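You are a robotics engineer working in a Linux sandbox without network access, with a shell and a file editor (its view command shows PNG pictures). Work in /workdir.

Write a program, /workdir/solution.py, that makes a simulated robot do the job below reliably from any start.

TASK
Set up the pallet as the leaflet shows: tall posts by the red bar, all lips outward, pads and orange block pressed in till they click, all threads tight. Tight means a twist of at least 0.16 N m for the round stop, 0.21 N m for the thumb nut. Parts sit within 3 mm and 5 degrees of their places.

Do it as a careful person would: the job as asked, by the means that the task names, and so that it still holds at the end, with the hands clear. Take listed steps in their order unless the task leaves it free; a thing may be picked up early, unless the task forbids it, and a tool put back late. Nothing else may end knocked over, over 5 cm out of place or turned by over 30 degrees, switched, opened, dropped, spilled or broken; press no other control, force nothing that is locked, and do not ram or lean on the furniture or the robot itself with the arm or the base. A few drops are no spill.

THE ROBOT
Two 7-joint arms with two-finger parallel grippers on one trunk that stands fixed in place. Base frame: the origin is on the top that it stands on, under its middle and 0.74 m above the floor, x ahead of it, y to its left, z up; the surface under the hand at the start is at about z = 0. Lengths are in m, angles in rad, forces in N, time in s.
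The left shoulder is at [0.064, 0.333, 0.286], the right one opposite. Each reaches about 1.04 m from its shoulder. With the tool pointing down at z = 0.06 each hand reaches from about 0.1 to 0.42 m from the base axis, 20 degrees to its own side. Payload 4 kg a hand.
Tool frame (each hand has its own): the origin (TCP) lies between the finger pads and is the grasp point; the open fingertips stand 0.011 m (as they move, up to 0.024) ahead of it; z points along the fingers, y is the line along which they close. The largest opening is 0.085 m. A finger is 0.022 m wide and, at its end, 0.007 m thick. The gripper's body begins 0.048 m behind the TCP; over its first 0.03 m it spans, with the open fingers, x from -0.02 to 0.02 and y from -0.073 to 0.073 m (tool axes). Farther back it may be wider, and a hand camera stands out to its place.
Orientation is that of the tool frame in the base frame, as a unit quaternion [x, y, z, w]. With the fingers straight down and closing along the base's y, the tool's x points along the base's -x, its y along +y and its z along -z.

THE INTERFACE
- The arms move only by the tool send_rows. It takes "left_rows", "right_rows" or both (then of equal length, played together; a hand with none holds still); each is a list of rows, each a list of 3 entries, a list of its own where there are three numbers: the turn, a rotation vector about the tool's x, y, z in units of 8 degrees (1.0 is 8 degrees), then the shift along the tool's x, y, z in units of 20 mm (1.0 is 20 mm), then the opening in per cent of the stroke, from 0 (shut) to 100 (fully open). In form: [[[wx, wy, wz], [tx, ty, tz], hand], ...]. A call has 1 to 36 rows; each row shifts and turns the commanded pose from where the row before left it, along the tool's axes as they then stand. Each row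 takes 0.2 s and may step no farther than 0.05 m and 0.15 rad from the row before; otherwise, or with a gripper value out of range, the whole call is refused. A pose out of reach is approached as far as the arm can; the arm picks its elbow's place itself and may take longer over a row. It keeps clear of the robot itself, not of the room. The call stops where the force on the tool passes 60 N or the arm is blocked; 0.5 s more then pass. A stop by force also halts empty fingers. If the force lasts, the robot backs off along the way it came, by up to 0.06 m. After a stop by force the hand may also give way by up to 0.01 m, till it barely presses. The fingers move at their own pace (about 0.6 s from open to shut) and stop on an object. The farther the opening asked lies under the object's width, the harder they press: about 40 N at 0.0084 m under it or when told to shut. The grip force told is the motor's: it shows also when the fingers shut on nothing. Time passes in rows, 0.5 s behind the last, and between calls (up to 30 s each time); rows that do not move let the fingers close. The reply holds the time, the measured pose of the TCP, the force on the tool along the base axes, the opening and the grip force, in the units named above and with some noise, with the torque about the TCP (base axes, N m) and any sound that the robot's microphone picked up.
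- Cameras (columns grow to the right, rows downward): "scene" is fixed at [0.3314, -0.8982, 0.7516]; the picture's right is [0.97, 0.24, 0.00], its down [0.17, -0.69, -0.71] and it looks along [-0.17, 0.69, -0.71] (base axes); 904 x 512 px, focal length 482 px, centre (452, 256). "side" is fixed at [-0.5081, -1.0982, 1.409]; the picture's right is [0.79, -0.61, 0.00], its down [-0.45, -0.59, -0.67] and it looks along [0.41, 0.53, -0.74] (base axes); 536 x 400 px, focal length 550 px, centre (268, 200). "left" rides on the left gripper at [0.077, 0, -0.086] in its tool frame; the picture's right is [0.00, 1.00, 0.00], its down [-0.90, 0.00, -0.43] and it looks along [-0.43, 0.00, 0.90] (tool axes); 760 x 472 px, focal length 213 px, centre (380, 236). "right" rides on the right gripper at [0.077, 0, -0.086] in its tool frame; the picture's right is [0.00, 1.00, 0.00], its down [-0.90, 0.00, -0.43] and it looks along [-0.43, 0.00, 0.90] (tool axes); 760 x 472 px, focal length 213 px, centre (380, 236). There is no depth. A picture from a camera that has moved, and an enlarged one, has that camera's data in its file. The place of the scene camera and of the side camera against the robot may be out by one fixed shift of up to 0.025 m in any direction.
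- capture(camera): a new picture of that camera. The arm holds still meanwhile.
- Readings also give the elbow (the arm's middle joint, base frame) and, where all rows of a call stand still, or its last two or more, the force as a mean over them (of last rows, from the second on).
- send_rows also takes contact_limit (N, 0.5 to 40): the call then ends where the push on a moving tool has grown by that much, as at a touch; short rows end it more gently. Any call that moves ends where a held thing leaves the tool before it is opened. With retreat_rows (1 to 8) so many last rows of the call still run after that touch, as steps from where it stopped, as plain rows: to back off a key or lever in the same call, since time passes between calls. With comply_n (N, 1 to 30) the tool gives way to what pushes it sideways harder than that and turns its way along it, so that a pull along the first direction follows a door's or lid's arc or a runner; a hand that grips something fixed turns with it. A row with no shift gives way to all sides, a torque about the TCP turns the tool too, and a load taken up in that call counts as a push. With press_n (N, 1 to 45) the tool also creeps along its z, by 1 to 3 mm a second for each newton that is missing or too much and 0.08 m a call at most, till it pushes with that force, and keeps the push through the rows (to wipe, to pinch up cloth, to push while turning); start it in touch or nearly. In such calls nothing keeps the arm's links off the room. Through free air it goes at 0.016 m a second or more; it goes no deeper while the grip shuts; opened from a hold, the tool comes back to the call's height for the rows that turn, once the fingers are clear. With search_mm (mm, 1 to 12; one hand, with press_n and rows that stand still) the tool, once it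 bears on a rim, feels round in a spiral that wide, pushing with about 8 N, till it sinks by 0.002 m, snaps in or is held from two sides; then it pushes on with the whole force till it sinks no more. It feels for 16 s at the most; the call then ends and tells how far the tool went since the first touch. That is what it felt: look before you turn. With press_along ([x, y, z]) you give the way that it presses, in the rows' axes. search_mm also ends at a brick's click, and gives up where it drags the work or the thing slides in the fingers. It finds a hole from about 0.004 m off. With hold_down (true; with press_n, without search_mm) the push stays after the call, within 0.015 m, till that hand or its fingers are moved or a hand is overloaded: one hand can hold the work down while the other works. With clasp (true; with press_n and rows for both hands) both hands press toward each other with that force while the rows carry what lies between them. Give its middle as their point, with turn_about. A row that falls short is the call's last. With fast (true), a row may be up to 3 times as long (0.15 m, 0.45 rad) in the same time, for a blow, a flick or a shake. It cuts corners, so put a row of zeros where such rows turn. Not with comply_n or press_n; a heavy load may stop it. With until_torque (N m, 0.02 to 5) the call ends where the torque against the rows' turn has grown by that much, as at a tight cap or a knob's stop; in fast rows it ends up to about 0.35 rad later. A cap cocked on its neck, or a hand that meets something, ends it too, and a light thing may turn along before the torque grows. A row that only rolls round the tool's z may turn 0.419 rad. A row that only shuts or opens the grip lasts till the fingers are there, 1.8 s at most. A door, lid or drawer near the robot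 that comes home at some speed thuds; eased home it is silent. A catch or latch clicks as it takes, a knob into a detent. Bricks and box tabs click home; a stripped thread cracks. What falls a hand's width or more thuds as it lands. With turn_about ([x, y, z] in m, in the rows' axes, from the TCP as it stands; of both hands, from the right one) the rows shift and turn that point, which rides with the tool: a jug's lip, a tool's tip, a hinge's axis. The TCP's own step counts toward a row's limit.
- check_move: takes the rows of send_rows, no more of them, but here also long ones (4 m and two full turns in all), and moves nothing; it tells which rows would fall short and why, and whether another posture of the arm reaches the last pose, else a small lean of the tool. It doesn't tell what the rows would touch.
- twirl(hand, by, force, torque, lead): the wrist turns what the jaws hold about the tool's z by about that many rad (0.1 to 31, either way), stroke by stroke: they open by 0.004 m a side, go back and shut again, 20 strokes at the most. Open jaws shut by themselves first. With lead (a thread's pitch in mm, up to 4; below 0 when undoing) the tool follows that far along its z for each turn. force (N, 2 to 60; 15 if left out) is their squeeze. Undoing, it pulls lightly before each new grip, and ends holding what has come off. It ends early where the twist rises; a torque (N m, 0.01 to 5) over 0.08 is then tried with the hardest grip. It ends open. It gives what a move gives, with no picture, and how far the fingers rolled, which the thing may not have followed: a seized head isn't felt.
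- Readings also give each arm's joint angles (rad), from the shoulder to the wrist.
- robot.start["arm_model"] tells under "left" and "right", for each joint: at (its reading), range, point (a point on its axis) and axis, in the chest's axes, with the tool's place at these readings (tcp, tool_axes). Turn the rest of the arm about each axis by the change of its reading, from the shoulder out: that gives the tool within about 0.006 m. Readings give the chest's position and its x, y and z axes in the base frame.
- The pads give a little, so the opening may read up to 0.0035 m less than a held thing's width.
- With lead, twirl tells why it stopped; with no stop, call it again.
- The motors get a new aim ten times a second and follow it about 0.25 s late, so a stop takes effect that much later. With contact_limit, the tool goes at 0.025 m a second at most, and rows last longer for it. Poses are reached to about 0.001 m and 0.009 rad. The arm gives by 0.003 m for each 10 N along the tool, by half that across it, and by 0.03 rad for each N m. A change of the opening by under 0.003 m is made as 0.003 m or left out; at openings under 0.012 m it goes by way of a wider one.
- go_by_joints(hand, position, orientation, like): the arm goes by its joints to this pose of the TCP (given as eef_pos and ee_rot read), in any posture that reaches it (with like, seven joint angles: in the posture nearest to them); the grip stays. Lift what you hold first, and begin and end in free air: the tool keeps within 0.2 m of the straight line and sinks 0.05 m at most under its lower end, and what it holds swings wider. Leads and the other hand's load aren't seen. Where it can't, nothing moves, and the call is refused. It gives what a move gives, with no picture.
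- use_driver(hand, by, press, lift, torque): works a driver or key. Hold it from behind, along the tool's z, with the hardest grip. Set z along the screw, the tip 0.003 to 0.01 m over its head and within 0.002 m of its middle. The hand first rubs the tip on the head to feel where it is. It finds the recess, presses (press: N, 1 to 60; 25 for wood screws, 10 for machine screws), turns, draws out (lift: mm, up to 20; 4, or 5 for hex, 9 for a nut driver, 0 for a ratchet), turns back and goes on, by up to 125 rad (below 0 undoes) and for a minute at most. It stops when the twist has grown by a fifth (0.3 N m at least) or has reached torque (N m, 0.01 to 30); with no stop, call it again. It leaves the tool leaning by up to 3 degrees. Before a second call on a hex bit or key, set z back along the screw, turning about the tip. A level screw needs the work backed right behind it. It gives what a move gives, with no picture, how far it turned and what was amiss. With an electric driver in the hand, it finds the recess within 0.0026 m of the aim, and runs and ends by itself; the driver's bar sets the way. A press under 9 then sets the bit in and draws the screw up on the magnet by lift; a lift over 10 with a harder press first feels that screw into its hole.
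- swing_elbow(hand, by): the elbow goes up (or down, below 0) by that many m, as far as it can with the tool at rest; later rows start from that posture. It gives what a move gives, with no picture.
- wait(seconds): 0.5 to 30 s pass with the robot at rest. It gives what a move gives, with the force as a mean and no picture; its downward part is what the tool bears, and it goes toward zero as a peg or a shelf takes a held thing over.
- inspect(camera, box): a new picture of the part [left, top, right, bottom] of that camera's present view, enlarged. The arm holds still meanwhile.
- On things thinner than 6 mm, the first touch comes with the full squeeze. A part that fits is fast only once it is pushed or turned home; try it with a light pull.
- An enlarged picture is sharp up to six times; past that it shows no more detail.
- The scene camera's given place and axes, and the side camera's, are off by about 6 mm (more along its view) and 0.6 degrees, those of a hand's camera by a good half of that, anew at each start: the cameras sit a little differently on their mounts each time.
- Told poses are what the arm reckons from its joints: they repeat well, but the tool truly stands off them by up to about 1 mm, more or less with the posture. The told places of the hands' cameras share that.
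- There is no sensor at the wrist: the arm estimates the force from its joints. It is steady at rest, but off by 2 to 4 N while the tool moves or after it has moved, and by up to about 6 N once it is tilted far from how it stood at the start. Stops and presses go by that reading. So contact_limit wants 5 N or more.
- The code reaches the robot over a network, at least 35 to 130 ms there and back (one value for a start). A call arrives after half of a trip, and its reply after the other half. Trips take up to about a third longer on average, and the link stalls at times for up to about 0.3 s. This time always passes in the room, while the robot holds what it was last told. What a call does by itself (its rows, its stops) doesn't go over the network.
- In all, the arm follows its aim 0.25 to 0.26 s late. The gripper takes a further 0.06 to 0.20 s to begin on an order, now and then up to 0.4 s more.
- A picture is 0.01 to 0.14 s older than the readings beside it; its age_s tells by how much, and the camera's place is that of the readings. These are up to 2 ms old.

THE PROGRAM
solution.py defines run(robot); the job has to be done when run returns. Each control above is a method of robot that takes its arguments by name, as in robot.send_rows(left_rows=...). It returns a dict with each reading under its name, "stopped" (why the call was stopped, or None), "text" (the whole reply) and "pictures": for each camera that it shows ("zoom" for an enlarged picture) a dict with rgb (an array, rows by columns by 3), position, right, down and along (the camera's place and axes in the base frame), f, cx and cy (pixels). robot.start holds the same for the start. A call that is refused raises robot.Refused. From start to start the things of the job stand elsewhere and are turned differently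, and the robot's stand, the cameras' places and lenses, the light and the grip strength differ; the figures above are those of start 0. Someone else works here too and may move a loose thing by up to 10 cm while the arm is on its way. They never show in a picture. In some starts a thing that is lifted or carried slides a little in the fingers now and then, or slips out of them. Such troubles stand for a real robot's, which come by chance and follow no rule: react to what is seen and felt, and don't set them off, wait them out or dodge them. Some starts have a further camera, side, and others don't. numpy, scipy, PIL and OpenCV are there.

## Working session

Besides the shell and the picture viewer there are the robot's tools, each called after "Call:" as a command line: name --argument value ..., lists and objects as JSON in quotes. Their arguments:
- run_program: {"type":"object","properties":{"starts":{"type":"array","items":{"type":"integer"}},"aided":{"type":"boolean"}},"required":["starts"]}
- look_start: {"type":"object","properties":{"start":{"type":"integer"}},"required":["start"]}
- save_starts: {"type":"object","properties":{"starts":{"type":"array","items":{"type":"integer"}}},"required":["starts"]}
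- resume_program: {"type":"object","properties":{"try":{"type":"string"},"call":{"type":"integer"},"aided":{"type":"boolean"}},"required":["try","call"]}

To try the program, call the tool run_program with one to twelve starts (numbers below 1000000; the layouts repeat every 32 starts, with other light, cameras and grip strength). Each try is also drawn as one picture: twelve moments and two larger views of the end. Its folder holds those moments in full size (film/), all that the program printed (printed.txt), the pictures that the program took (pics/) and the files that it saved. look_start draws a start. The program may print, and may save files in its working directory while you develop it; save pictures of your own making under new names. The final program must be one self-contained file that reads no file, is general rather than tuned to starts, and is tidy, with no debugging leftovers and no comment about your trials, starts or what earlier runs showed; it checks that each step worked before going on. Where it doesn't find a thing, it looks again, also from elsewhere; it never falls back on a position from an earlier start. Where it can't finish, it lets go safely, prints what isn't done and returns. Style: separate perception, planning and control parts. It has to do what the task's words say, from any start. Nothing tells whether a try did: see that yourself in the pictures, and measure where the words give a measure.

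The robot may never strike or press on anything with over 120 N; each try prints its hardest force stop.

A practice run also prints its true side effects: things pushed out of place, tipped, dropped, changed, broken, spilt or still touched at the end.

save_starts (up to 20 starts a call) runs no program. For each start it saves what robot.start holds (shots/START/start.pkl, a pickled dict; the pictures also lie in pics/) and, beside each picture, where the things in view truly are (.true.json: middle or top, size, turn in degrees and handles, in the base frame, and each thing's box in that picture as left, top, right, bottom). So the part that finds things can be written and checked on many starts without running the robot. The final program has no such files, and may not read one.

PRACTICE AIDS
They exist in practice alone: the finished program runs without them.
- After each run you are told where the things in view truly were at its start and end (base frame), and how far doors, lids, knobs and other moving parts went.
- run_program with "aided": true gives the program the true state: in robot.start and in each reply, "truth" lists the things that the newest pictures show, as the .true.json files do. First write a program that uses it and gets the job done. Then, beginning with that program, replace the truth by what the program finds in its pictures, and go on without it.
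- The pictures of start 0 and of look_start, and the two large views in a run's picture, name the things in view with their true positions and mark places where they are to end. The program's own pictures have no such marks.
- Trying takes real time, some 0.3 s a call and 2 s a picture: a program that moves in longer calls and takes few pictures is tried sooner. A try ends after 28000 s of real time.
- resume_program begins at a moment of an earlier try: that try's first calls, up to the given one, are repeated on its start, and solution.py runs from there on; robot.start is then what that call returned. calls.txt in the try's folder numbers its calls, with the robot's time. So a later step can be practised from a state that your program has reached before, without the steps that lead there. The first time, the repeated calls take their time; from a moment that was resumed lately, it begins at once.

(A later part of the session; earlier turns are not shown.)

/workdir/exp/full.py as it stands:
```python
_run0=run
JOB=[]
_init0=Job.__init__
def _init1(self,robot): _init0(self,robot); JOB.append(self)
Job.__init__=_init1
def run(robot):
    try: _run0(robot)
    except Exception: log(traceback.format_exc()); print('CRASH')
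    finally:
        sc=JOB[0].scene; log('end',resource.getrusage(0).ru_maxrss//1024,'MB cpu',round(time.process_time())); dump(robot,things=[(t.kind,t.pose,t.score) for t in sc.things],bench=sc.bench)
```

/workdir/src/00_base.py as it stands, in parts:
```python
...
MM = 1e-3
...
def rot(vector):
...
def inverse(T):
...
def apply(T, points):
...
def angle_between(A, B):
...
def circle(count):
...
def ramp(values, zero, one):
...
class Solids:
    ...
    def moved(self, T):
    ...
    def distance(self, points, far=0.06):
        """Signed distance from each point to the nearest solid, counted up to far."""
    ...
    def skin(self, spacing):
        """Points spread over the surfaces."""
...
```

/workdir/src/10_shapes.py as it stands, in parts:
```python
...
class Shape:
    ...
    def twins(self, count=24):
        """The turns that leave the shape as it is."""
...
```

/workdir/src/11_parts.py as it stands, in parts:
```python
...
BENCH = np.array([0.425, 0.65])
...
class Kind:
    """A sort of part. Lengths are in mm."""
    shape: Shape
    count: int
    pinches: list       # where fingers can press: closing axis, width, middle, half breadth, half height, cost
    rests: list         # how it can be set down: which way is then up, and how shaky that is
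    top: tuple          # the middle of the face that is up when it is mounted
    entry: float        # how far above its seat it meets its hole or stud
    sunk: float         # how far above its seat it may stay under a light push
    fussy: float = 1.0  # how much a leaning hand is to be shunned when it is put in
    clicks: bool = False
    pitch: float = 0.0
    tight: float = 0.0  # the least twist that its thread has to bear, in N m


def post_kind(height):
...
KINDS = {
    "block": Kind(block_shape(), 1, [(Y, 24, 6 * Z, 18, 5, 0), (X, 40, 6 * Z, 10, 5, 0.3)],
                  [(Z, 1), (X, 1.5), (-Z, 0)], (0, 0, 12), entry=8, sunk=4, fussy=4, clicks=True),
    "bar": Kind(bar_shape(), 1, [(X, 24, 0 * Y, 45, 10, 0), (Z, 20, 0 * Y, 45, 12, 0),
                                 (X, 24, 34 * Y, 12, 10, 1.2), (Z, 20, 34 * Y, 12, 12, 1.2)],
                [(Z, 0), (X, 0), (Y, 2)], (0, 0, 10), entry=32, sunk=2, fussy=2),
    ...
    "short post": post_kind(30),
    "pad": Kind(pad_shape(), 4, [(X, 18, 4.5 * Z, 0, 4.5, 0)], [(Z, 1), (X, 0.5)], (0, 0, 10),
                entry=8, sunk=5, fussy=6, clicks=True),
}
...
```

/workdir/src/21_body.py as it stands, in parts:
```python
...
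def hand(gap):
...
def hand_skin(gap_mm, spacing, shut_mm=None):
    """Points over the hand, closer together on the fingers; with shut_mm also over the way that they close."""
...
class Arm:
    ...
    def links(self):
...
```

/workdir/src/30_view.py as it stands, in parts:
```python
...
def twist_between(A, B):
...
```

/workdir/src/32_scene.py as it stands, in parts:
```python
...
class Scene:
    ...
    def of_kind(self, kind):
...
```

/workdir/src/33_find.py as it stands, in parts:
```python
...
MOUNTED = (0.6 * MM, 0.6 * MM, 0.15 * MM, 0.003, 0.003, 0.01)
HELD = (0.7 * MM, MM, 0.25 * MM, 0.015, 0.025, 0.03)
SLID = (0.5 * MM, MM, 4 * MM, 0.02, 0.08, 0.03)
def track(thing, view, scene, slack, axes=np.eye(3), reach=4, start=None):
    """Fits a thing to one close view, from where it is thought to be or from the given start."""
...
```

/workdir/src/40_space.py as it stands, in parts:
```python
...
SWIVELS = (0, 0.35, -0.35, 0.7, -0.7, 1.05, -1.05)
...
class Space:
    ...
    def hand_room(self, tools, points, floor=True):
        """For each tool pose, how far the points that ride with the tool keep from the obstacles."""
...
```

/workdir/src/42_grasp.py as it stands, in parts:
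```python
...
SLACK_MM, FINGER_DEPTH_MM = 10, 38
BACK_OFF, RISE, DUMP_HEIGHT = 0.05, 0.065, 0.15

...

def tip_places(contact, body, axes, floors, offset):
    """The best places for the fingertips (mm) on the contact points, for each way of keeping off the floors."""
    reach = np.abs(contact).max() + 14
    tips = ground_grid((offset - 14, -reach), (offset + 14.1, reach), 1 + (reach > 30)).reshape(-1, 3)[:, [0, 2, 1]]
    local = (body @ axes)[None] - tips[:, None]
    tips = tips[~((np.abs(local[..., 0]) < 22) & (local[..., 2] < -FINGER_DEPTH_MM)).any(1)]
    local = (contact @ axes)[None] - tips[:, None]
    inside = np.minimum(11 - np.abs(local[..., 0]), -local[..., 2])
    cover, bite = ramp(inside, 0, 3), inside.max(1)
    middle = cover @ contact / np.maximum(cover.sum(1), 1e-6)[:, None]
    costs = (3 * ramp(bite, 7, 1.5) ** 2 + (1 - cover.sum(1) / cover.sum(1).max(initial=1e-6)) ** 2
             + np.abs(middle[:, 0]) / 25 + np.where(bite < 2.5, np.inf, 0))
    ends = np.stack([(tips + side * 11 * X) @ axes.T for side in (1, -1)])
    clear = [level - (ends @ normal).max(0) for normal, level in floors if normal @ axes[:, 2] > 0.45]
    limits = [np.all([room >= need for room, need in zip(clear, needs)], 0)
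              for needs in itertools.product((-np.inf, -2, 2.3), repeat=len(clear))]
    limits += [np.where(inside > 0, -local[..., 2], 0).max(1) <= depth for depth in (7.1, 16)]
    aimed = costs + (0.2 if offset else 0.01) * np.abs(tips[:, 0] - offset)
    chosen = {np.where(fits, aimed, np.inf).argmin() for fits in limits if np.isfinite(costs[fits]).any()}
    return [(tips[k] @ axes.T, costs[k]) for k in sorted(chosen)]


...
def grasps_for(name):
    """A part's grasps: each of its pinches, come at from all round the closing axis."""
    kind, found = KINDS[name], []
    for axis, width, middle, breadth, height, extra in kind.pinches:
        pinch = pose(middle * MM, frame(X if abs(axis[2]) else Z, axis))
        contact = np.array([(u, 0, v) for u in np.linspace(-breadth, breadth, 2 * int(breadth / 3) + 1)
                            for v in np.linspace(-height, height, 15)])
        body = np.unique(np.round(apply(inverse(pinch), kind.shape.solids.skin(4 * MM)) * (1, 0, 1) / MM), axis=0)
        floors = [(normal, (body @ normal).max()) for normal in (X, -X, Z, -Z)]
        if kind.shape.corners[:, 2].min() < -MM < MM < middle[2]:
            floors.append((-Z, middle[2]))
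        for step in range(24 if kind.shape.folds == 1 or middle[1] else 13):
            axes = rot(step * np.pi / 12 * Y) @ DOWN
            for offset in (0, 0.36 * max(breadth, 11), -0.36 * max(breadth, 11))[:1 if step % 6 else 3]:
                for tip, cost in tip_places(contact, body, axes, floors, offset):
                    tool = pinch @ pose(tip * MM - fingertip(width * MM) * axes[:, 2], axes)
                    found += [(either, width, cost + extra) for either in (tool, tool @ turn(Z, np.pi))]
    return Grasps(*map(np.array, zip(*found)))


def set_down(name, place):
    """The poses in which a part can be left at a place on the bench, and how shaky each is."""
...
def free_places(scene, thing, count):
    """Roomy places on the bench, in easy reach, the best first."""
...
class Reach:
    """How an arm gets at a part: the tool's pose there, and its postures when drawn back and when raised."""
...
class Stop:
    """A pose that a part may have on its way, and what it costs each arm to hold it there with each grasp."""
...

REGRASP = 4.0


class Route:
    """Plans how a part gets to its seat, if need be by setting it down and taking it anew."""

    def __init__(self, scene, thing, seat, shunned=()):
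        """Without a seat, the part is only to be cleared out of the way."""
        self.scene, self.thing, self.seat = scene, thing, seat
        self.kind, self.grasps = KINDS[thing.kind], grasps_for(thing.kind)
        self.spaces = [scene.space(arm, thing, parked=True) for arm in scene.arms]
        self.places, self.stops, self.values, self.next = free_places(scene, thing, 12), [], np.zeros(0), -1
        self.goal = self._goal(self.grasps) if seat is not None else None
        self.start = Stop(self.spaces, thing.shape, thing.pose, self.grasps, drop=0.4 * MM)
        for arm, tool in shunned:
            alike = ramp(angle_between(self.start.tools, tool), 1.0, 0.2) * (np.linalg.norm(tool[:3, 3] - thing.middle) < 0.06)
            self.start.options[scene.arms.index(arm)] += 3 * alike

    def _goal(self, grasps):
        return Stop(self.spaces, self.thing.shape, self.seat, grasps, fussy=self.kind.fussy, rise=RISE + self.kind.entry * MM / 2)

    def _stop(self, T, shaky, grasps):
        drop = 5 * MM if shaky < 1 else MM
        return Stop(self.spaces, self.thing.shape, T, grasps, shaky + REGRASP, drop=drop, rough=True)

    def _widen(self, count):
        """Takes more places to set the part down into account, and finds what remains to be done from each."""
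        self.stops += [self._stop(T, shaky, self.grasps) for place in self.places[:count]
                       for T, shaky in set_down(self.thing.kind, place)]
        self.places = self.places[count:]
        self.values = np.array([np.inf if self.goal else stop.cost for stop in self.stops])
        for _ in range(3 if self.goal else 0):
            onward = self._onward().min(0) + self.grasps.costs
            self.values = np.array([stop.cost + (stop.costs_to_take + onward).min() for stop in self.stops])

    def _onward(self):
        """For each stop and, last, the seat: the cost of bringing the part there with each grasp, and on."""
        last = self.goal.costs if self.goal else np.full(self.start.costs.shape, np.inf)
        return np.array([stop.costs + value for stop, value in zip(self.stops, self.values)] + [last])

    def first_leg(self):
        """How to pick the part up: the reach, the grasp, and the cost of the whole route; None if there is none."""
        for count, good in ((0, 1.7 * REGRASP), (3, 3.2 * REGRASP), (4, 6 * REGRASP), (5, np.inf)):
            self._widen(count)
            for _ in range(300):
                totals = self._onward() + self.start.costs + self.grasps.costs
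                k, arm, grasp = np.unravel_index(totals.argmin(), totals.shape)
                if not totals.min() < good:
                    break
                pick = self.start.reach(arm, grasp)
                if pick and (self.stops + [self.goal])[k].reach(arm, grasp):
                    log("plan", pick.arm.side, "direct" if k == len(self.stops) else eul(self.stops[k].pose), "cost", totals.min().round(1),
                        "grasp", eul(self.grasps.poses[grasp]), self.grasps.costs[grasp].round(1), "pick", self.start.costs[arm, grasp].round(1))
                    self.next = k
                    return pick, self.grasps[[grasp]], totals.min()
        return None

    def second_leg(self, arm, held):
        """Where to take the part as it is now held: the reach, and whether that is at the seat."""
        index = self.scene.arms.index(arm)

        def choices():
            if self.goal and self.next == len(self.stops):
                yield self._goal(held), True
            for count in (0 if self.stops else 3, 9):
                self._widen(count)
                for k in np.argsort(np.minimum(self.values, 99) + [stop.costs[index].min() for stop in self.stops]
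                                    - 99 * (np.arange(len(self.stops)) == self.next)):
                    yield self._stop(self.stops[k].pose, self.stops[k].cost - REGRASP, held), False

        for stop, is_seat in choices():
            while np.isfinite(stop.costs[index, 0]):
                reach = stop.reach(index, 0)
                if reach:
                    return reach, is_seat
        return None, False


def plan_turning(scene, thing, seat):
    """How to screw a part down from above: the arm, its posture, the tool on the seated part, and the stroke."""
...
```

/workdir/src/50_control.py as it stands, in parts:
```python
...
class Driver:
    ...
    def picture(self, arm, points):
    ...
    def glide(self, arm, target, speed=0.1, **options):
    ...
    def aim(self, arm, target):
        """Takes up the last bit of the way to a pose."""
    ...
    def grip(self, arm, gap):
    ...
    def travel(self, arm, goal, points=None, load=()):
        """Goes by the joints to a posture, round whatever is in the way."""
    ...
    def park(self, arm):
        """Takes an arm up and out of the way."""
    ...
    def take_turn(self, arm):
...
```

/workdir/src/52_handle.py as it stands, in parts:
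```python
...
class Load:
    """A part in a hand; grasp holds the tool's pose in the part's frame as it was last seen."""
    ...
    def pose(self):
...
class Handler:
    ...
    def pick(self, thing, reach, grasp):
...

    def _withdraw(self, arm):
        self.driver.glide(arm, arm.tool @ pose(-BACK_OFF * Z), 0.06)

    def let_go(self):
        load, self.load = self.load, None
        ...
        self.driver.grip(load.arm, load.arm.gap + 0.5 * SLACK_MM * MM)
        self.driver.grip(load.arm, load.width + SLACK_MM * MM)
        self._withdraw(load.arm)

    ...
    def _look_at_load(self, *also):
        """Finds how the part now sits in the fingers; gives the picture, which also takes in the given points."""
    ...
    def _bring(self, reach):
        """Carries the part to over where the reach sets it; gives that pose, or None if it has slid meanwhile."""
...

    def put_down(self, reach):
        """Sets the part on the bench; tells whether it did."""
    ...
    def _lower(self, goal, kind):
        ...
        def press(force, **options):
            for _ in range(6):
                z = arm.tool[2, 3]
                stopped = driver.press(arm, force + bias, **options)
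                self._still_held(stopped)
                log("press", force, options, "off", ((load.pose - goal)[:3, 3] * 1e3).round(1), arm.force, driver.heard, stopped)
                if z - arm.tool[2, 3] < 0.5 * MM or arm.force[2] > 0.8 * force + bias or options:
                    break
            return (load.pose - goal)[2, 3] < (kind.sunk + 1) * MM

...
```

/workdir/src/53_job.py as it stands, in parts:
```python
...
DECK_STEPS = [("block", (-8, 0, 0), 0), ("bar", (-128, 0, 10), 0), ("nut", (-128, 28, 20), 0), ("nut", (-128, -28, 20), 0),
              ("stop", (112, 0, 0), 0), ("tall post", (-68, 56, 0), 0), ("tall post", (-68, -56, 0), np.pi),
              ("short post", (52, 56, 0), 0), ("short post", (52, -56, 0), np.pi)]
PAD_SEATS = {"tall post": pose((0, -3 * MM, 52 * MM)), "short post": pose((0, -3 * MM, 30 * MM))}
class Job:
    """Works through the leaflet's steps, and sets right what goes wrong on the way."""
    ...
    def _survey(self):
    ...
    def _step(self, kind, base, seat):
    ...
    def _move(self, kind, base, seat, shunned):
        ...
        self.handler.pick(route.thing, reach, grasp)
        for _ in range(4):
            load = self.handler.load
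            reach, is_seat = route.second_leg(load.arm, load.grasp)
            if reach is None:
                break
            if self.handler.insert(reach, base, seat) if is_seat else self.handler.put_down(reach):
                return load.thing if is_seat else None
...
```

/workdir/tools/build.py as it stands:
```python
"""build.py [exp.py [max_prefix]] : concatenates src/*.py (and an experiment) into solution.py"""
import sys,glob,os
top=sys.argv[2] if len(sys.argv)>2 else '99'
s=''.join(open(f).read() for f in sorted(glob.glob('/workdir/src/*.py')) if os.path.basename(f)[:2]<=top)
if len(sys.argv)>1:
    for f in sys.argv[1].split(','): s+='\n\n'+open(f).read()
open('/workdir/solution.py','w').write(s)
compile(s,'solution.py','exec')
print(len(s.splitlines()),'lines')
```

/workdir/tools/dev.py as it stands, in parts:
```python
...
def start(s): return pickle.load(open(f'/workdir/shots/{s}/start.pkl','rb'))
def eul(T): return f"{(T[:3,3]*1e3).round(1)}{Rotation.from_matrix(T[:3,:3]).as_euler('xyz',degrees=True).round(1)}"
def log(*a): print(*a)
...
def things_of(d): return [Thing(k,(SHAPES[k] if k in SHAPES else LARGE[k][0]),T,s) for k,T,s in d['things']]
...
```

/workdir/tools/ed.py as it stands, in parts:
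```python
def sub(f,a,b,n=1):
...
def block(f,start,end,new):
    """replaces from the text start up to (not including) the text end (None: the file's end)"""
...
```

```bash
cd /workdir && export PYTHONPATH=$PYTHONPATH:tools OMP_NUM_THREADS=1 && cat tools/ed.py && mkdir -p bak && cp -r src bak/src_c5 && cat > /tmp/e.py <<'EOF'
from ed import *
sub('11_parts.py','''    tight: float = 0.0  # the least twist that its thread has to bear, in N m
''','''    tight: float = 0.0  # the least twist that its thread has to bear, in N m
    stem: float = 0.0   # the width of a pinch that leaves the rest of it free for the other hand
''')
sub('11_parts.py','''[(X, 18, 4.5 * Z, 0, 4.5, 0)], [(Z, 1), (X, 0.5)], (0, 0, 10),
                entry=8, sunk=5, fussy=6, clicks=True),''','''[(X, 18, 4.5 * Z, 0, 4.5, 0), (X, 8, -3.5 * Z, 0, 3.5, 0)], [(Z, 1), (X, 0.5), (-Z, 0)],
                (0, 0, 10), entry=8, sunk=5, fussy=6, clicks=True, stem=8),''')
sub('42_grasp.py','''def tip_places(contact, body, axes, floors, offset):
    """The best places for the fingertips (mm) on the contact points, for each way of keeping off the floors."""
''','''def tip_places(contact, body, wider, axes, floors, offset):
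    """The best places for the fingertips (mm) on the contact points, for each way of keeping off the floors.

    The fingers keep off the points of the body that are wider than the pinch.
    """
''')
sub('42_grasp.py','''    tips = tips[~((np.abs(local[..., 0]) < 22) & (local[..., 2] < -FINGER_DEPTH_MM)).any(1)]
''','''    tips = tips[~((np.abs(local[..., 0]) < 22) & (local[..., 2] < -FINGER_DEPTH_MM)).any(1)]
    local = (wider @ axes)[None] - tips[:, None]
    tips = tips[~((np.abs(local[..., 0]) < 12.3) & (local[..., 2] < 1.3)).any(1)]
    if not len(tips):
        return []
''')
sub('42_grasp.py','''        body = np.unique(np.round(apply(inverse(pinch), kind.shape.solids.skin(4 * MM)) * (1, 0, 1) / MM), axis=0)
''','''        skin = apply(inverse(pinch), kind.shape.solids.skin(4 * MM)) / MM
        body, wider = (np.unique(np.round(points * (1, 0, 1), 1), axis=0) for points in (skin, skin[np.abs(skin[:, 1]) > width / 2 + 1]))
''')
sub('42_grasp.py','tip_places(contact, body, axes, floors, offset):\n                    tool','tip_places(contact, body, wider, axes, floors, offset):\n                    tool')
block('42_grasp.py','REGRASP = 4.0','class Route:','''REGRASP, HANDOVER = 4.0, 3.0


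@dataclass
class Handover:
    """How a part goes from hand to hand in the air: each arm's reach at it, and the grasp of the second."""
    giver: Reach
    taker: Reach
    grasp: Grasps


def hands_apart(first, second):
    """How far two hands keep from each other while one comes to its grasp on a part and the other leaves its own."""
    rooms = []
    for still, moving in ((first, second), (second, first)):
        width = int(moving.widths[0])
        way = moving.poses[0] @ pose(np.array([0, -0.012, -0.03])[:, None] * Z)
        solids = hand(still.widths[0] * MM).moved(still.poses[0])
        rooms.append(solids.distance(apply(way, hand_skin(width + SLACK_MM, 0.005, width))).min())
    return min(rooms)


class Meeting:
    """A stop in the air: held by its stem, the part goes over into a grasp of the other hand that suits the goal."""

    def __init__(self, goal, kind, grasps):
        self.goal, self.shape, self.grasps = goal, kind.shape, grasps
        self.onward = goal.costs[::-1] + goal.grasps.costs
        self.costs = np.where(grasps.widths == kind.stem, HANDOVER + self.onward.min(1, keepdims=True), np.inf)

    def reach(self, arm, grasp):
        """Finds the handover from that arm and grasp; strikes them out and gives None if there is none."""
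        held, spaces = self.grasps[[grasp]], [self.goal.spaces[arm], self.goal.spaces[1 - arm]]
        for k in np.argsort(self.onward[arm])[:min(np.isfinite(self.onward[arm]).sum(), 16)]:
            wanted = self.goal.grasps[[k]]
            taken = max((replace(wanted, poses=twin @ wanted.poses) for twin in self.shape.twins(4)),
                        key=functools.partial(hands_apart, held))
            if hands_apart(held, taken) > 2.5 * MM and self.goal.reach(1 - arm, k):
                reaches = self._place(spaces, (held, taken))
                if reaches:
                    return Handover(*reaches, taken)
        self.costs[arm, grasp] = np.inf
        return None

    @staticmethod
    def _place(spaces, grasps):
        """Where over the bench both arms can hold the part at ease: the reach of each."""
        rng, count = np.random.default_rng(0), 2000
        poses = pose(rng.uniform((0.2, -0.2, 0.13), (0.5, 0.2, 0.3), (count, 3)),
                     Rotation.from_quat(rng.normal(size=(count, 4))).as_matrix())
        poses = poses[(np.abs(apply(inverse(spaces[0].bench), poses[:, :3, 3])[:, :2]) < BENCH - 0.08).all(1)]
        tools = [poses @ grasp.poses[0] for grasp in grasps]
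        postures, costs = zip(*(space.postures(own, swivels=SWIVELS[:5]) for space, own in zip(spaces, tools)))
        total = sum(costs) + 4 * poses[:, 2, 3] + sum(ramp(own[:, 2, 2], -0.3, 0.7) for own in tools)
        for k in np.argsort(total)[:min(np.isfinite(total).sum(), 40)]:
            lines = [own[k] @ pose(np.linspace(0, -HANDS_OFF, 6)[:, None] * Z) for own in tools]
            ways = [space.glide(q[k], line) if space.hand_room(line, hand_skin(40, 0.012)).min() > 0.025 else []
                    for space, q, line in zip(spaces, postures, lines)]
            first, second = (replace(space.arm, q=q[k]).links() for space, q in zip(spaces, postures))
            if [len(way) for way in ways] == [6, 6] and first.distance(second.skin(0.03)).min() > 0.05:
                return [Reach(space.arm, line[0], way[-1], way[0]) for space, line, way in zip(spaces, lines, ways)]
        return None


''')
sub('42_grasp.py','BACK_OFF, RISE, DUMP_HEIGHT = 0.05, 0.065, 0.15','BACK_OFF, HANDS_OFF, RISE, DUMP_HEIGHT = 0.05, 0.1, 0.065, 0.15')
block('42_grasp.py','class Route:','def plan_turning','''class Route:
    """Plans how a part gets to its seat: straight, by way of the other hand, or set down and taken anew."""

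    def __init__(self, scene, thing, seat, shunned=()):
        """Without a seat, the part is only to be cleared out of the way."""
        self.scene, self.thing, self.seat = scene, thing, seat
        self.kind, self.grasps = KINDS[thing.kind], grasps_for(thing.kind)
        self.spaces = [scene.space(arm, thing, parked=True) for arm in scene.arms]
        self.places, self.stops, self.values, self.next = free_places(scene, thing, 12), [], np.zeros(0), None
        self.ends = []
        if seat is not None:
            goal = self._goal(self.grasps)
            self.ends = [goal, Meeting(goal, self.kind, self.grasps)]
        self.start = Stop(self.spaces, thing.shape, thing.pose, self.grasps, drop=0.4 * MM)
        for arm, tool in shunned:
            alike = ramp(angle_between(self.start.tools, tool), 1.0, 0.2) * (np.linalg.norm(tool[:3, 3] - thing.middle) < 0.06)
            self.start.options[scene.arms.index(arm)] += 3 * alike

    def _goal(self, grasps):
        return Stop(self.spaces, self.thing.shape, self.seat, grasps, fussy=self.kind.fussy, rise=RISE + self.kind.entry * MM / 2)

    def _stop(self, T, shaky, grasps):
        drop = 5 * MM if shaky < 1 else MM
        return Stop(self.spaces, self.thing.shape, T, grasps, shaky + REGRASP, drop=drop, rough=True)

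    def _widen(self, count):
        """Takes more places to set the part down into account, and finds what remains to be done from each."""
        self.stops += [self._stop(T, shaky, self.grasps) for place in self.places[:count]
                       for T, shaky in set_down(self.thing.kind, place)]
        self.places = self.places[count:]
        self.values = np.array([np.inf if self.ends else stop.cost for stop in self.stops])
        for _ in range(3 if self.ends else 0):
            onward = self._onward().min(0) + self.grasps.costs
            self.values = np.array([stop.cost + (stop.costs_to_take + onward).min() for stop in self.stops])

    def _onward(self):
        """For each stop and each end: the cost of bringing the part there with each arm and grasp, and on."""
        costs = [stop.costs + value for stop, value in zip(self.stops, self.values)] + [end.costs for end in self.ends]
        return np.reshape(costs, (-1,) + self.start.costs.shape)

    def first_leg(self):
        """How to pick the part up: the reach, the grasp, and the cost of the whole route; None if there is none."""
        for count, good in ((0, 1.7 * REGRASP), (3, 3.2 * REGRASP), (4, 6 * REGRASP), (5, np.inf)):
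            self._widen(count)
            for _ in range(300):
                totals = self._onward() + self.start.costs + self.grasps.costs
                if not totals.min(initial=np.inf) < good:
                    break
                k, arm, grasp = np.unravel_index(totals.argmin(), totals.shape)
                pick, self.next = self.start.reach(arm, grasp), (self.stops + self.ends)[k]
                if pick and self.next.reach(arm, grasp):
                    log("plan", pick.arm.side, eul(self.next.pose) if self.next in self.stops else type(self.next).__name__, "cost", totals.min().round(1), "grasp", eul(self.grasps.poses[grasp]), self.grasps.costs[grasp].round(1), "pick", self.start.costs[arm, grasp].round(1))
                    return pick, self.grasps[[grasp]], totals.min()
        return None

    def second_leg(self, arm, held):
        """Where to take the part as it is now held: the reach or the handover, and whether that is at the seat."""
        index = self.scene.arms.index(arm)

        def choices():
            if self.next in self.ends:
                yield self._goal(held), True
                yield Meeting(self.ends[0], self.kind, held), False
            for count in (0 if self.stops else 3, 9):
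                self._widen(count)
                costs = [min(value, 99) + stop.costs[index].min() - 99 * (stop is self.next)
                         for stop, value in zip(self.stops, self.values)]
                for k in np.argsort(costs):
                    yield self._stop(self.stops[k].pose, self.stops[k].cost - REGRASP, held), False

        for stop, is_seat in choices():
            while np.isfinite(stop.costs[index, 0]):
                reach = stop.reach(index, 0)
                if reach:
                    return reach, is_seat
        return None, False


''')
sub('53_job.py','''        for _ in range(4):
            load = self.handler.load
            reach, is_seat = route.second_leg(load.arm, load.grasp)
            if reach is None:
                break
            if self.handler.insert''','''        for _ in range(6):
            load = self.handler.load
            reach, is_seat = route.second_leg(load.arm, load.grasp)
            if reach is None:
                break
            if isinstance(reach, Handover):
                self.handler.hand_over(reach)
            elif self.handler.insert''')
sub('52_handle.py','''    def put_down(self, reach):''','''    def hand_over(self, handover):
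        """Gives the part to the other hand, unless it has slid on the way there."""
        driver, load, thing = self.driver, self.load, self.load.thing
        arm, grasp, width = handover.taker.arm, handover.grasp, handover.grasp.widths[0] * MM
        if self._bring(handover.giver) is None:
            return
        driver.grip(arm, width + SLACK_MM * MM)
        driver.travel(arm, handover.taker.drawn_back)
        driver.glide(arm, thing.pose @ grasp.poses[0] @ pose(-0.04 * Z), 0.06)
        self._look_at_load()
        view = driver.picture(arm, thing.corners)
        T, score = track(thing, view, self.scene, OFFERED)
        log("offered", round(score, 2), view.number, (twist_between(thing.pose, T) * 1e3).round(1))
        tool = T @ grasp.poses[0]
        clear = score > 0.5 and hands_apart(load.grasp, grasp) > 1.5 * MM
        if clear and not driver.glide(arm, tool, 0.02, contact_limit=9):
            driver.aim(arm, tool)
            driver.grip(arm, 0)
        log("taken", round(arm.gap * 1e3, 1), (twist_between(tool, arm.tool) * 1e3).round(1), arm.force, load.arm.force)
        if abs(arm.gap + MM - width) > 3.5 * MM:
            driver.grip(arm, width + SLACK_MM * MM)
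            self._withdraw(arm, HANDS_OFF)
            driver.park(arm)
            return
        self.let_go(HANDS_OFF)
        self.load = Load(arm, thing, replace(grasp, poses=(inverse(T) @ tool)[None]))
        driver.take_turn(arm)
        self._look_at_load()

    def put_down(self, reach):''')
sub('52_handle.py','''    def _withdraw(self, arm):
        self.driver.glide(arm, arm.tool @ pose(-BACK_OFF * Z), 0.06)

    def let_go(self):''','''    def _withdraw(self, arm, by=BACK_OFF):
        self.driver.glide(arm, arm.tool @ pose(-by * Z), 0.06)

    def let_go(self, back_off=BACK_OFF):''')
sub('52_handle.py','''        self.driver.grip(load.arm, load.width + SLACK_MM * MM)
        self._withdraw(load.arm)''','''        self.driver.grip(load.arm, load.width + SLACK_MM * MM)
        self._withdraw(load.arm, back_off)''')
sub('33_find.py','''HELD = (''','''OFFERED = (MM, MM, MM, 0.02, 0.02, 0.02)
HELD = (''')
EOF
python3 /tmp/e.py && cat > /tmp/p1.py <<'EOF'
from dev import *
import warnings; warnings.simplefilter('ignore')
for k in KINDS: t0=time.time(); print(k,len(grasps_for(k).costs),round(time.time()-t0,1),end='; ')
G=grasps_for('pad')
for g in np.flatnonzero(G.widths==8)[::2]: print(eul(G.poses[g]),G.costs[g].round(2))
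for run in ('022_start34','022_start40'):
    views,sc,d=load(run,False); sc.things=things_of(d); sc.bench=d['bench']; sc.unexplored=0; sc.doubt=0.01
    pads=sc.of_kind('pad'); loose=[p for p in pads if p.pose[2,3]<0.04]
    posts=[p for k in PAD_SEATS for p in sc.of_kind(k) if min(np.linalg.norm((p.pose@PAD_SEATS[k]-q.pose)[:3,3]) for q in pads)>0.005]
    P=loose[0].pose
    for T in [P]+[pose(P[:3,3]*(1,1,0)+0.009*Z,rot(a*Z)@rot(np.pi/2*X)) for a in circle(4)]:
        loose[0].pose=T; t0=time.time()
        r=Route(sc,loose[0],posts[0].pose@PAD_SEATS[posts[0].kind])
        leg=r.first_leg(); t1=time.time()
        h,s=r.second_leg(leg[0].arm,leg[1])
        if isinstance(h,Handover): print('   ',round(t1-t0,1),eul(h.giver.tool),h.giver.raised.round(1),eul(h.taker.tool),h.taker.raised.round(1),eul(h.grasp.poses[0]),round(hands_apart(leg[1],h.grasp)*1e3,1))
EOF
python3 /tmp/p1.py
```

```text
def sub(f,a,b,n=1):
    f='/workdir/src/'+f if '/' not in f else f
    s=open(f).read(); assert s.count(a)==n or (n==0 and s.count(a)),(f,s.count(a),a); open(f,'w').write(s.replace(a,b))
def block(f,start,end,new):
    """replaces from the text start up to (not including) the text end (None: the file's end)"""
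    f='/workdir/src/'+f if '/' not in f else f
    s=open(f).read(); assert s.count(start)==1,(f,s.count(start),start); i=s.index(start); j=len(s) if end is None else s.index(end,i+1)
    open(f,'w').write(s[:i]+new+s[j:])
block 418 0.2; bar 820 0.7; nut 210 0.1; stop 100 0.0; tall post 456 0.1; short post 484 0.1; pad 216 0.0; [  0.  -22.1  -9. ][180. -75.  90.] 1.3
[  0.  -18.  -12.5][-90. -90.   0.] 0.22
[  0.  -19.  -12.5][-90. -90.   0.] 0.24
[  0.  -18.  -12.5][-90. -90.   0.] 0.21
[  0.  -17.7 -18.6][  0. -75. -90.] 0.68
[  0.  -15.4 -22.8][  0. -60. -90.] 1.39
[  0.   -9.9 -26.1][  0. -45. -90.] 0.91
[  0.   -5.9 -27.8][  0. -30. -90.] 1.2
[  0.    0.8 -27.5][  0. -15. -90.] 0.45
[  0.   -0.  -26.5][  0.   0. -90.] 0.4
[  0.   -4.  -26.5][  0.   0. -90.] 0.4
[  0.    4.  -26.5][  0.   0. -90.] 0.4
plan left Meeting cost 4.5 grasp [  0.   -0.  -26.5][  0.   0. -90.] 0.4 pick 0.0
    1.8 [456.8 182.4 219.7][-97.9  36.  178.2] [-0.4  0.9  0.   2.  -1.2  1.6 -1.2] [462.7 128.8 216. ][ 82.1  36.  178.2] [ 0.3  1.1  0.   1.8 -1.9  1.6 -1.2] [ 0.   4.  27.4][180.   0. -90.] 5.0
plan left Meeting cost 4.3 grasp [  0.  -18.  -12.5][-90. -90.   0.] 0.2 pick 0.0
    1.5 [408.7  -3.1 146.4][150.1 -31.4 -91.1] [ 0.4  0.8  0.   1.5 -0.7  1.3  1.7] [396.9 -46.8 150.9][-140.8  -47.7   41.1] [ 0.1  0.7  0.   2.2 -1.5  1.   2.3] [ 0.   4.  27.4][180.   0. -90.] 4.5
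plan left Meeting cost 4.3 grasp [  0.  -18.  -12.5][-90. -90.   0.] 0.2 pick 0.0
    1.5 [408.7  -3.1 146.4][150.1 -31.4 -91.1] [ 0.4  0.8  0.   1.5 -0.7  1.3  1.7] [396.9 -46.8 150.9][-140.8  -47.7   41.1] [ 0.1  0.7  0.   2.2 -1.5  1.   2.3] [ 0.   4.  27.4][180.   0. -90.] 4.5
plan left Meeting cost 4.3 grasp [  0.  -18.  -12.5][-90.  90.   0.] 0.2 pick 0.0
    1.5 [ 470.6 -126.3  136.6][143.   54.5  65.8] [ 0.5  0.8  0.   2.1 -2.3  0.9  0.2] [ 467.3 -165.8  158.9][156.8 -27.6 108.6] [-0.   0.4  0.   2.2 -1.1  0.6  2.8] [ 0.   4.  27.4][180.   0. -90.] 4.5
plan left Meeting cost 4.3 grasp [  0.  -18.  -12.5][-90.  90.   0.] 0.2 pick 0.0
    1.5 [ 470.6 -126.3  136.6][143.   54.5  65.8] [ 0.5  0.8  0.   2.1 -2.3  0.9  0.2] [ 467.3 -165.8  158.9][156.8 -27.6 108.6] [-0.   0.4  0.   2.2 -1.1  0.6  2.8] [ 0.   4.  27.4][180.   0. -90.] 4.5
plan left Meeting cost 4.8 grasp [  0.    0.8 -27.5][  0. -15. -90.] 0.4 pick 0.3
    1.7 [402.6 155.1 226.4][-175.9  -71.2 -103.7] [-0.3  0.7  0.   2.  -1.   1.5  2.8] [397.3 100.4 223.7][ 86.3   1.3 170.3] [ 0.4  1.   0.   2.3 -2.1  1.7 -1.4] [-4.   0.  27.4][180.   0.   0.] 6.8
plan left [410.7 -39.    9. ][ 90. -90.   0.] cost 13.4 grasp [  0. -19.  -6.][-0. 45. 90.] 0.9 pick 2.6
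plan left Meeting cost 5.6 grasp [  0.  -22.1  -9. ][180. -75.  90.] 1.3 pick 0.3
    1.7 [410.7  -4.2 151.3][153.4 -18.1 -98.9] [ 0.5  0.8  0.   1.3 -0.4  1.4  1.5] [396.9 -46.8 150.9][ 140.8   47.7 -138.9] [ 0.1  0.7  0.   2.2 -1.5  1.  -0.8] [ 0.   4.  27.4][180.   0.  90.] 4.5
plan left [411.7 -40.    9. ][  0. -90.   0.] cost 11.9 grasp [  0.  -20.5  12.9][180.  60. -90.] 0.7 pick 1.8
plan left Meeting cost 6.0 grasp [  0.  -18.  -12.5][-90.  90.   0.] 0.2 pick 1.8
    1.7 [ 470.6 -126.3  136.6][143.   54.5  65.8] [ 0.5  0.8  0.   2.1 -2.3  0.9  0.2] [ 467.3 -165.8  158.9][156.8 -27.6 108.6] [-0.   0.4  0.   2.2 -1.1  0.6  2.8] [ 0.   4.  27.4][180.   0. -90.] 4.5
```

```bash
cd /workdir && export PYTHONPATH=$PYTHONPATH:tools OMP_NUM_THREADS=1 && cat > exp/hand.py <<'EOF'
def _do(self):
    self._survey()
    odd=[p for p in self.scene.of_kind('pad') if p.pose[2,2]<0.8]
    for p in self.scene.of_kind('pad'):
        if p not in odd: p.base=True
    for kind, place, angle in DECK_STEPS[::-1][:min(len(odd),2)]:
        self._step(kind, self.scene.deck, pose(np.array(place) * MM, rot(angle * Z)))
    for post in [t for t in self.scene.of_kind('short post') if t.base]:
        self._step("pad", post, PAD_SEATS[post.kind])
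Job.do=_do
EOF
python3 tools/build.py exp/dbg.py,exp/full.py,exp/hand.py
```

```text
2573 lines
```

Call:
run_program --starts '[34,40,4,24]'

```text
start 34: the program ran to its end; ended at 497 s after 329 calls; force stops 0; side effects: none; picture: runs/023_start34/film.png
truly, at the start (base frame, m): pallet deck middle [0.285, 0.206, 0.03], turned -82.0 degrees; tall post middle [0.37, 0.64, 0.042], turned -126.0 degrees; tall post middle [0.357, 0.442, 0.048], turned -86.0 degrees; short post middle [0.228, 0.611, 0.031], turned 12.0 degrees; short post middle [0.057, 0.48, 0.031], turned -145.0 degrees; end bar middle [0.326, -0.013, 0.024], turned -111.0 degrees; rest pad middle [0.168, -0.036, 0.009], turned 100.0 degrees; rest pad middle [0.179, 0.017, 0.009], turned 27.0 degrees; rest pad middle [0.118, -0.093, 0.009], turned -43.0 degrees; rest pad middle [0.125, -0.143, 0.009], turned 21.0 degrees; data block middle [0.186, -0.245, 0.01], turned 47.0 degrees; round stop middle [0.415, -0.022, 0.018], turned 34.0 degrees; thumb nut middle [0.416, -0.124, 0.009], turned 157.0 degrees; thumb nut middle [0.142, 0.134, 0.009], turned 160.0 degrees; dowels bin middle [0.663, 0.66, 0.363], turned -90.0 degrees; leaflet middle [0.565, 0.246, 0.133], turned -83.0 degrees
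truly, at the end (base frame, m): pallet deck middle [0.285, 0.206, 0.03], turned -82.0 degrees; tall post middle [0.37, 0.64, 0.042], turned -126.0 degrees; tall post middle [0.357, 0.442, 0.048], turned -86.0 degrees; short post middle [0.237, 0.146, 0.045], turned 99.0 degrees; short post middle [0.057, 0.48, 0.031], turned -145.0 degrees; end bar middle [0.326, -0.013, 0.024], turned -111.0 degrees; rest pad middle [0.24, 0.147, 0.058], turned 15.0 degrees; rest pad middle [0.179, 0.017, 0.009], turned 27.0 degrees; rest pad middle [0.118, -0.093, 0.009], turned -43.0 degrees; rest pad middle [0.125, -0.143, 0.009], turned 21.0 degrees; data block middle [0.186, -0.245, 0.01], turned 47.0 degrees; round stop middle [0.415, -0.022, 0.018], turned 34.0 degrees; thumb nut middle [0.416, -0.124, 0.009], turned 157.0 degrees; thumb nut middle [0.142, 0.134, 0.009], turned 160.0 degrees; bushes bin middle [0.663, -0.26, 0.363], turned -90.0 degrees
Not done: block, bar, nut, nut, stop, tall post, tall post, short post, pad, pad, pad.

start 40: the program ran to its end; ended at 379 s after 247 calls; force stops 0; side effects: none; picture: runs/023_start40/film.png
truly, at the start (base frame, m): pallet deck middle [0.243, 0.1, 0.03], turned -76.0 degrees; tall post middle [0.441, 0.53, 0.042], turned -91.0 degrees; tall post middle [0.432, 0.323, 0.042], turned -125.0 degrees; short post middle [0.264, 0.539, 0.031], turned -45.0 degrees; short post middle [0.245, 0.345, 0.037], turned -90.0 degrees; end bar middle [0.317, -0.147, 0.024], turned -90.0 degrees; rest pad middle [0.225, -0.143, 0.015], turned -90.0 degrees; rest pad middle [0.016, -0.078, 0.009], turned 166.0 degrees; rest pad middle [0.115, -0.181, 0.009], turned -36.0 degrees; rest pad middle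 [0.166, -0.328, 0.009], turned 100.0 degrees; data block middle [0.274, -0.39, 0.01], turned -48.0 degrees; round stop middle [0.417, -0.274, 0.018], turned -131.0 degrees; thumb nut middle [0.145, -0.307, 0.009], turned 138.0 degrees; thumb nut middle [0.424, -0.112, 0.009], turned -22.0 degrees; bushes bin middle [0.663, -0.36, 0.363], turned -90.0 degrees; leaflet middle [0.599, 0.07, 0.133], turned -85.0 degrees
truly, at the end (base frame, m): pallet deck middle [0.243, 0.1, 0.03], turned -76.0 degrees; tall post middle [0.441, 0.53, 0.042], turned -91.0 degrees; tall post middle [0.432, 0.323, 0.042], turned -125.0 degrees; short post middle [0.201, 0.036, 0.045], turned 104.0 degrees; short post middle [0.245, 0.345, 0.037], turned -90.0 degrees; end bar middle [0.317, -0.147, 0.024], turned -90.0 degrees; rest pad middle [0.225, -0.143, 0.015], turned -90.0 degrees; rest pad middle [0.016, -0.078, 0.009], turned 166.0 degrees; rest pad middle [0.115, -0.181, 0.009], turned -36.0 degrees; rest pad middle [0.204, 0.036, 0.058], turned -36.0 degrees; data block middle [0.274, -0.39, 0.01], turned -48.0 degrees; round stop middle [0.417, -0.274, 0.018], turned -131.0 degrees; thumb nut middle [0.145, -0.307, 0.009], turned 138.0 degrees; thumb nut middle [0.424, -0.112, 0.009], turned -22.0 degrees; bushes bin middle [0.663, -0.36, 0.363], turned -90.0 degrees; dowels bin middle [0.663, 0.56, 0.363], turned -90.0 degrees
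Not done: block, bar, nut, nut, stop, tall post, tall post, short post, pad, pad, pad.

start 4: the program ran to its end; ended at 463 s after 300 calls; force stops 0; side effects: none; picture: runs/023_start4/film.png
truly, at the start (base frame, m): pallet deck middle [0.226, 0.16, 0.03], turned -98.0 degrees; tall post middle [0.237, 0.606, 0.042], turned 87.0 degrees; tall post middle [0.406, 0.481, 0.019], turned 121.0 degrees; short post middle [0.034, 0.472, 0.031], turned 69.0 degrees; short post middle [0.19, 0.398, 0.037], turned -92.0 degrees; end bar middle [0.308, -0.064, 0.024], turned 35.0 degrees; rest pad middle [0.139, -0.045, 0.009], turned 54.0 degrees; rest pad middle [0.052, -0.138, 0.009], turned 64.0 degrees; rest pad middle [0.178, -0.18, 0.015], turned -90.0 degrees; rest pad middle [0.207, -0.331, 0.009], turned 124.0 degrees; data block middle [0.258, -0.346, 0.01], turned 158.0 degrees; round stop middle [0.334, -0.291, 0.018], turned -120.0 degrees; thumb nut middle [0.108, -0.229, 0.009], turned 49.0 degrees; thumb nut middle [0.357, -0.142, 0.009], turned 83.0 degrees; leaflet middle [0.519, 0.181, 0.133], turned -105.0 degrees; pad board middle [0.24, -0.155, 0.007], turned -90.0 degrees
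truly, at the end (base frame, m): pallet deck middle [0.226, 0.16, 0.03], turned -98.0 degrees; tall post middle [0.237, 0.606, 0.042], turned 87.0 degrees; tall post middle [0.406, 0.481, 0.019], turned 121.0 degrees; short post middle [0.034, 0.472, 0.031], turned 69.0 degrees; short post middle [0.164, 0.117, 0.045], turned 82.0 degrees; end bar middle [0.308, -0.064, 0.024], turned 35.0 degrees; rest pad middle [0.166, 0.117, 0.058], turned -173.0 degrees; rest pad middle [0.052, -0.138, 0.009], turned 64.0 degrees; rest pad middle [0.178, -0.18, 0.015], turned -90.0 degrees; rest pad middle [0.207, -0.331, 0.009], turned 124.0 degrees; data block middle [0.258, -0.346, 0.01], turned 158.0 degrees; round stop middle [0.334, -0.291, 0.018], turned -120.0 degrees; thumb nut middle [0.108, -0.229, 0.009], turned 49.0 degrees; thumb nut middle [0.357, -0.142, 0.009], turned 83.0 degrees; bushes bin middle [0.613, -0.31, 0.363], turned -90.0 degrees; dowels bin middle [0.613, 0.61, 0.363], turned -90.0 degrees
Not done: block, bar, nut, nut, stop, tall post, tall post, short post, pad, pad, pad.

start 24: the program ran to its end; ended at 415 s after 287 calls; force stops 0; side effects: none; picture: runs/023_start24/film.png
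truly, at the start (base frame, m): pallet deck middle [0.176, -0.074, 0.03], turned -92.0 degrees; tall post middle [0.408, 0.31, 0.042], turned -88.0 degrees; tall post middle [0.507, 0.13, 0.042], turned 9.0 degrees; short post middle [0.049, 0.151, 0.031], turned -56.0 degrees; short post middle [0.245, 0.145, 0.037], turned -90.0 degrees; end bar middle [0.326, -0.283, 0.024], turned -89.0 degrees; rest pad middle [0.144, -0.329, 0.009], turned 101.0 degrees; rest pad middle [0.185, -0.291, 0.009], turned 25.0 degrees; rest pad middle [0.159, -0.402, 0.009], turned -22.0 degrees; rest pad middle [0.318, -0.502, 0.009], turned -165.0 degrees; data block middle [0.368, -0.446, 0.016], turned -85.0 degrees; round stop middle [0.297, -0.418, 0.031], turned -178.0 degrees; thumb nut middle [0.226, -0.267, 0.014], turned 11.0 degrees; thumb nut middle [0.319, -0.56, 0.009], turned 9.0 degrees; bushes bin middle [0.663, -0.56, 0.363], turned -90.0 degrees; leaflet middle [0.577, -0.153, 0.133], turned -92.0 degrees
truly, at the end (base frame, m): pallet deck middle [0.176, -0.075, 0.03], turned -92.0 degrees; tall post middle [0.408, 0.31, 0.042], turned -88.0 degrees; tall post middle [0.507, 0.13, 0.042], turned 9.0 degrees; short post middle [0.049, 0.151, 0.031], turned -56.0 degrees; short post middle [0.118, -0.125, 0.045], turned 88.0 degrees; end bar middle [0.326, -0.283, 0.024], turned -89.0 degrees; rest pad middle [0.144, -0.329, 0.009], turned 101.0 degrees; rest pad middle [0.185, -0.291, 0.009], turned 25.0 degrees; rest pad middle [0.159, -0.402, 0.009], turned -22.0 degrees; rest pad middle [0.121, -0.125, 0.058], turned -67.0 degrees; data block middle [0.368, -0.446, 0.016], turned -85.0 degrees; round stop middle [0.297, -0.418, 0.031], turned -178.0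 degrees; thumb nut middle [0.226, -0.267, 0.014], turned 11.0 degrees; thumb nut middle [0.319, -0.56, 0.009], turned 9.0 degrees; dowels bin middle [0.663, 0.36, 0.363], turned -90.0 degrees; bushes bin middle [0.663, -0.56, 0.363], turned -90.0 degrees
Not done: block, bar, nut, nut, stop, tall post, tall post, short post, pad, pad, pad.
```

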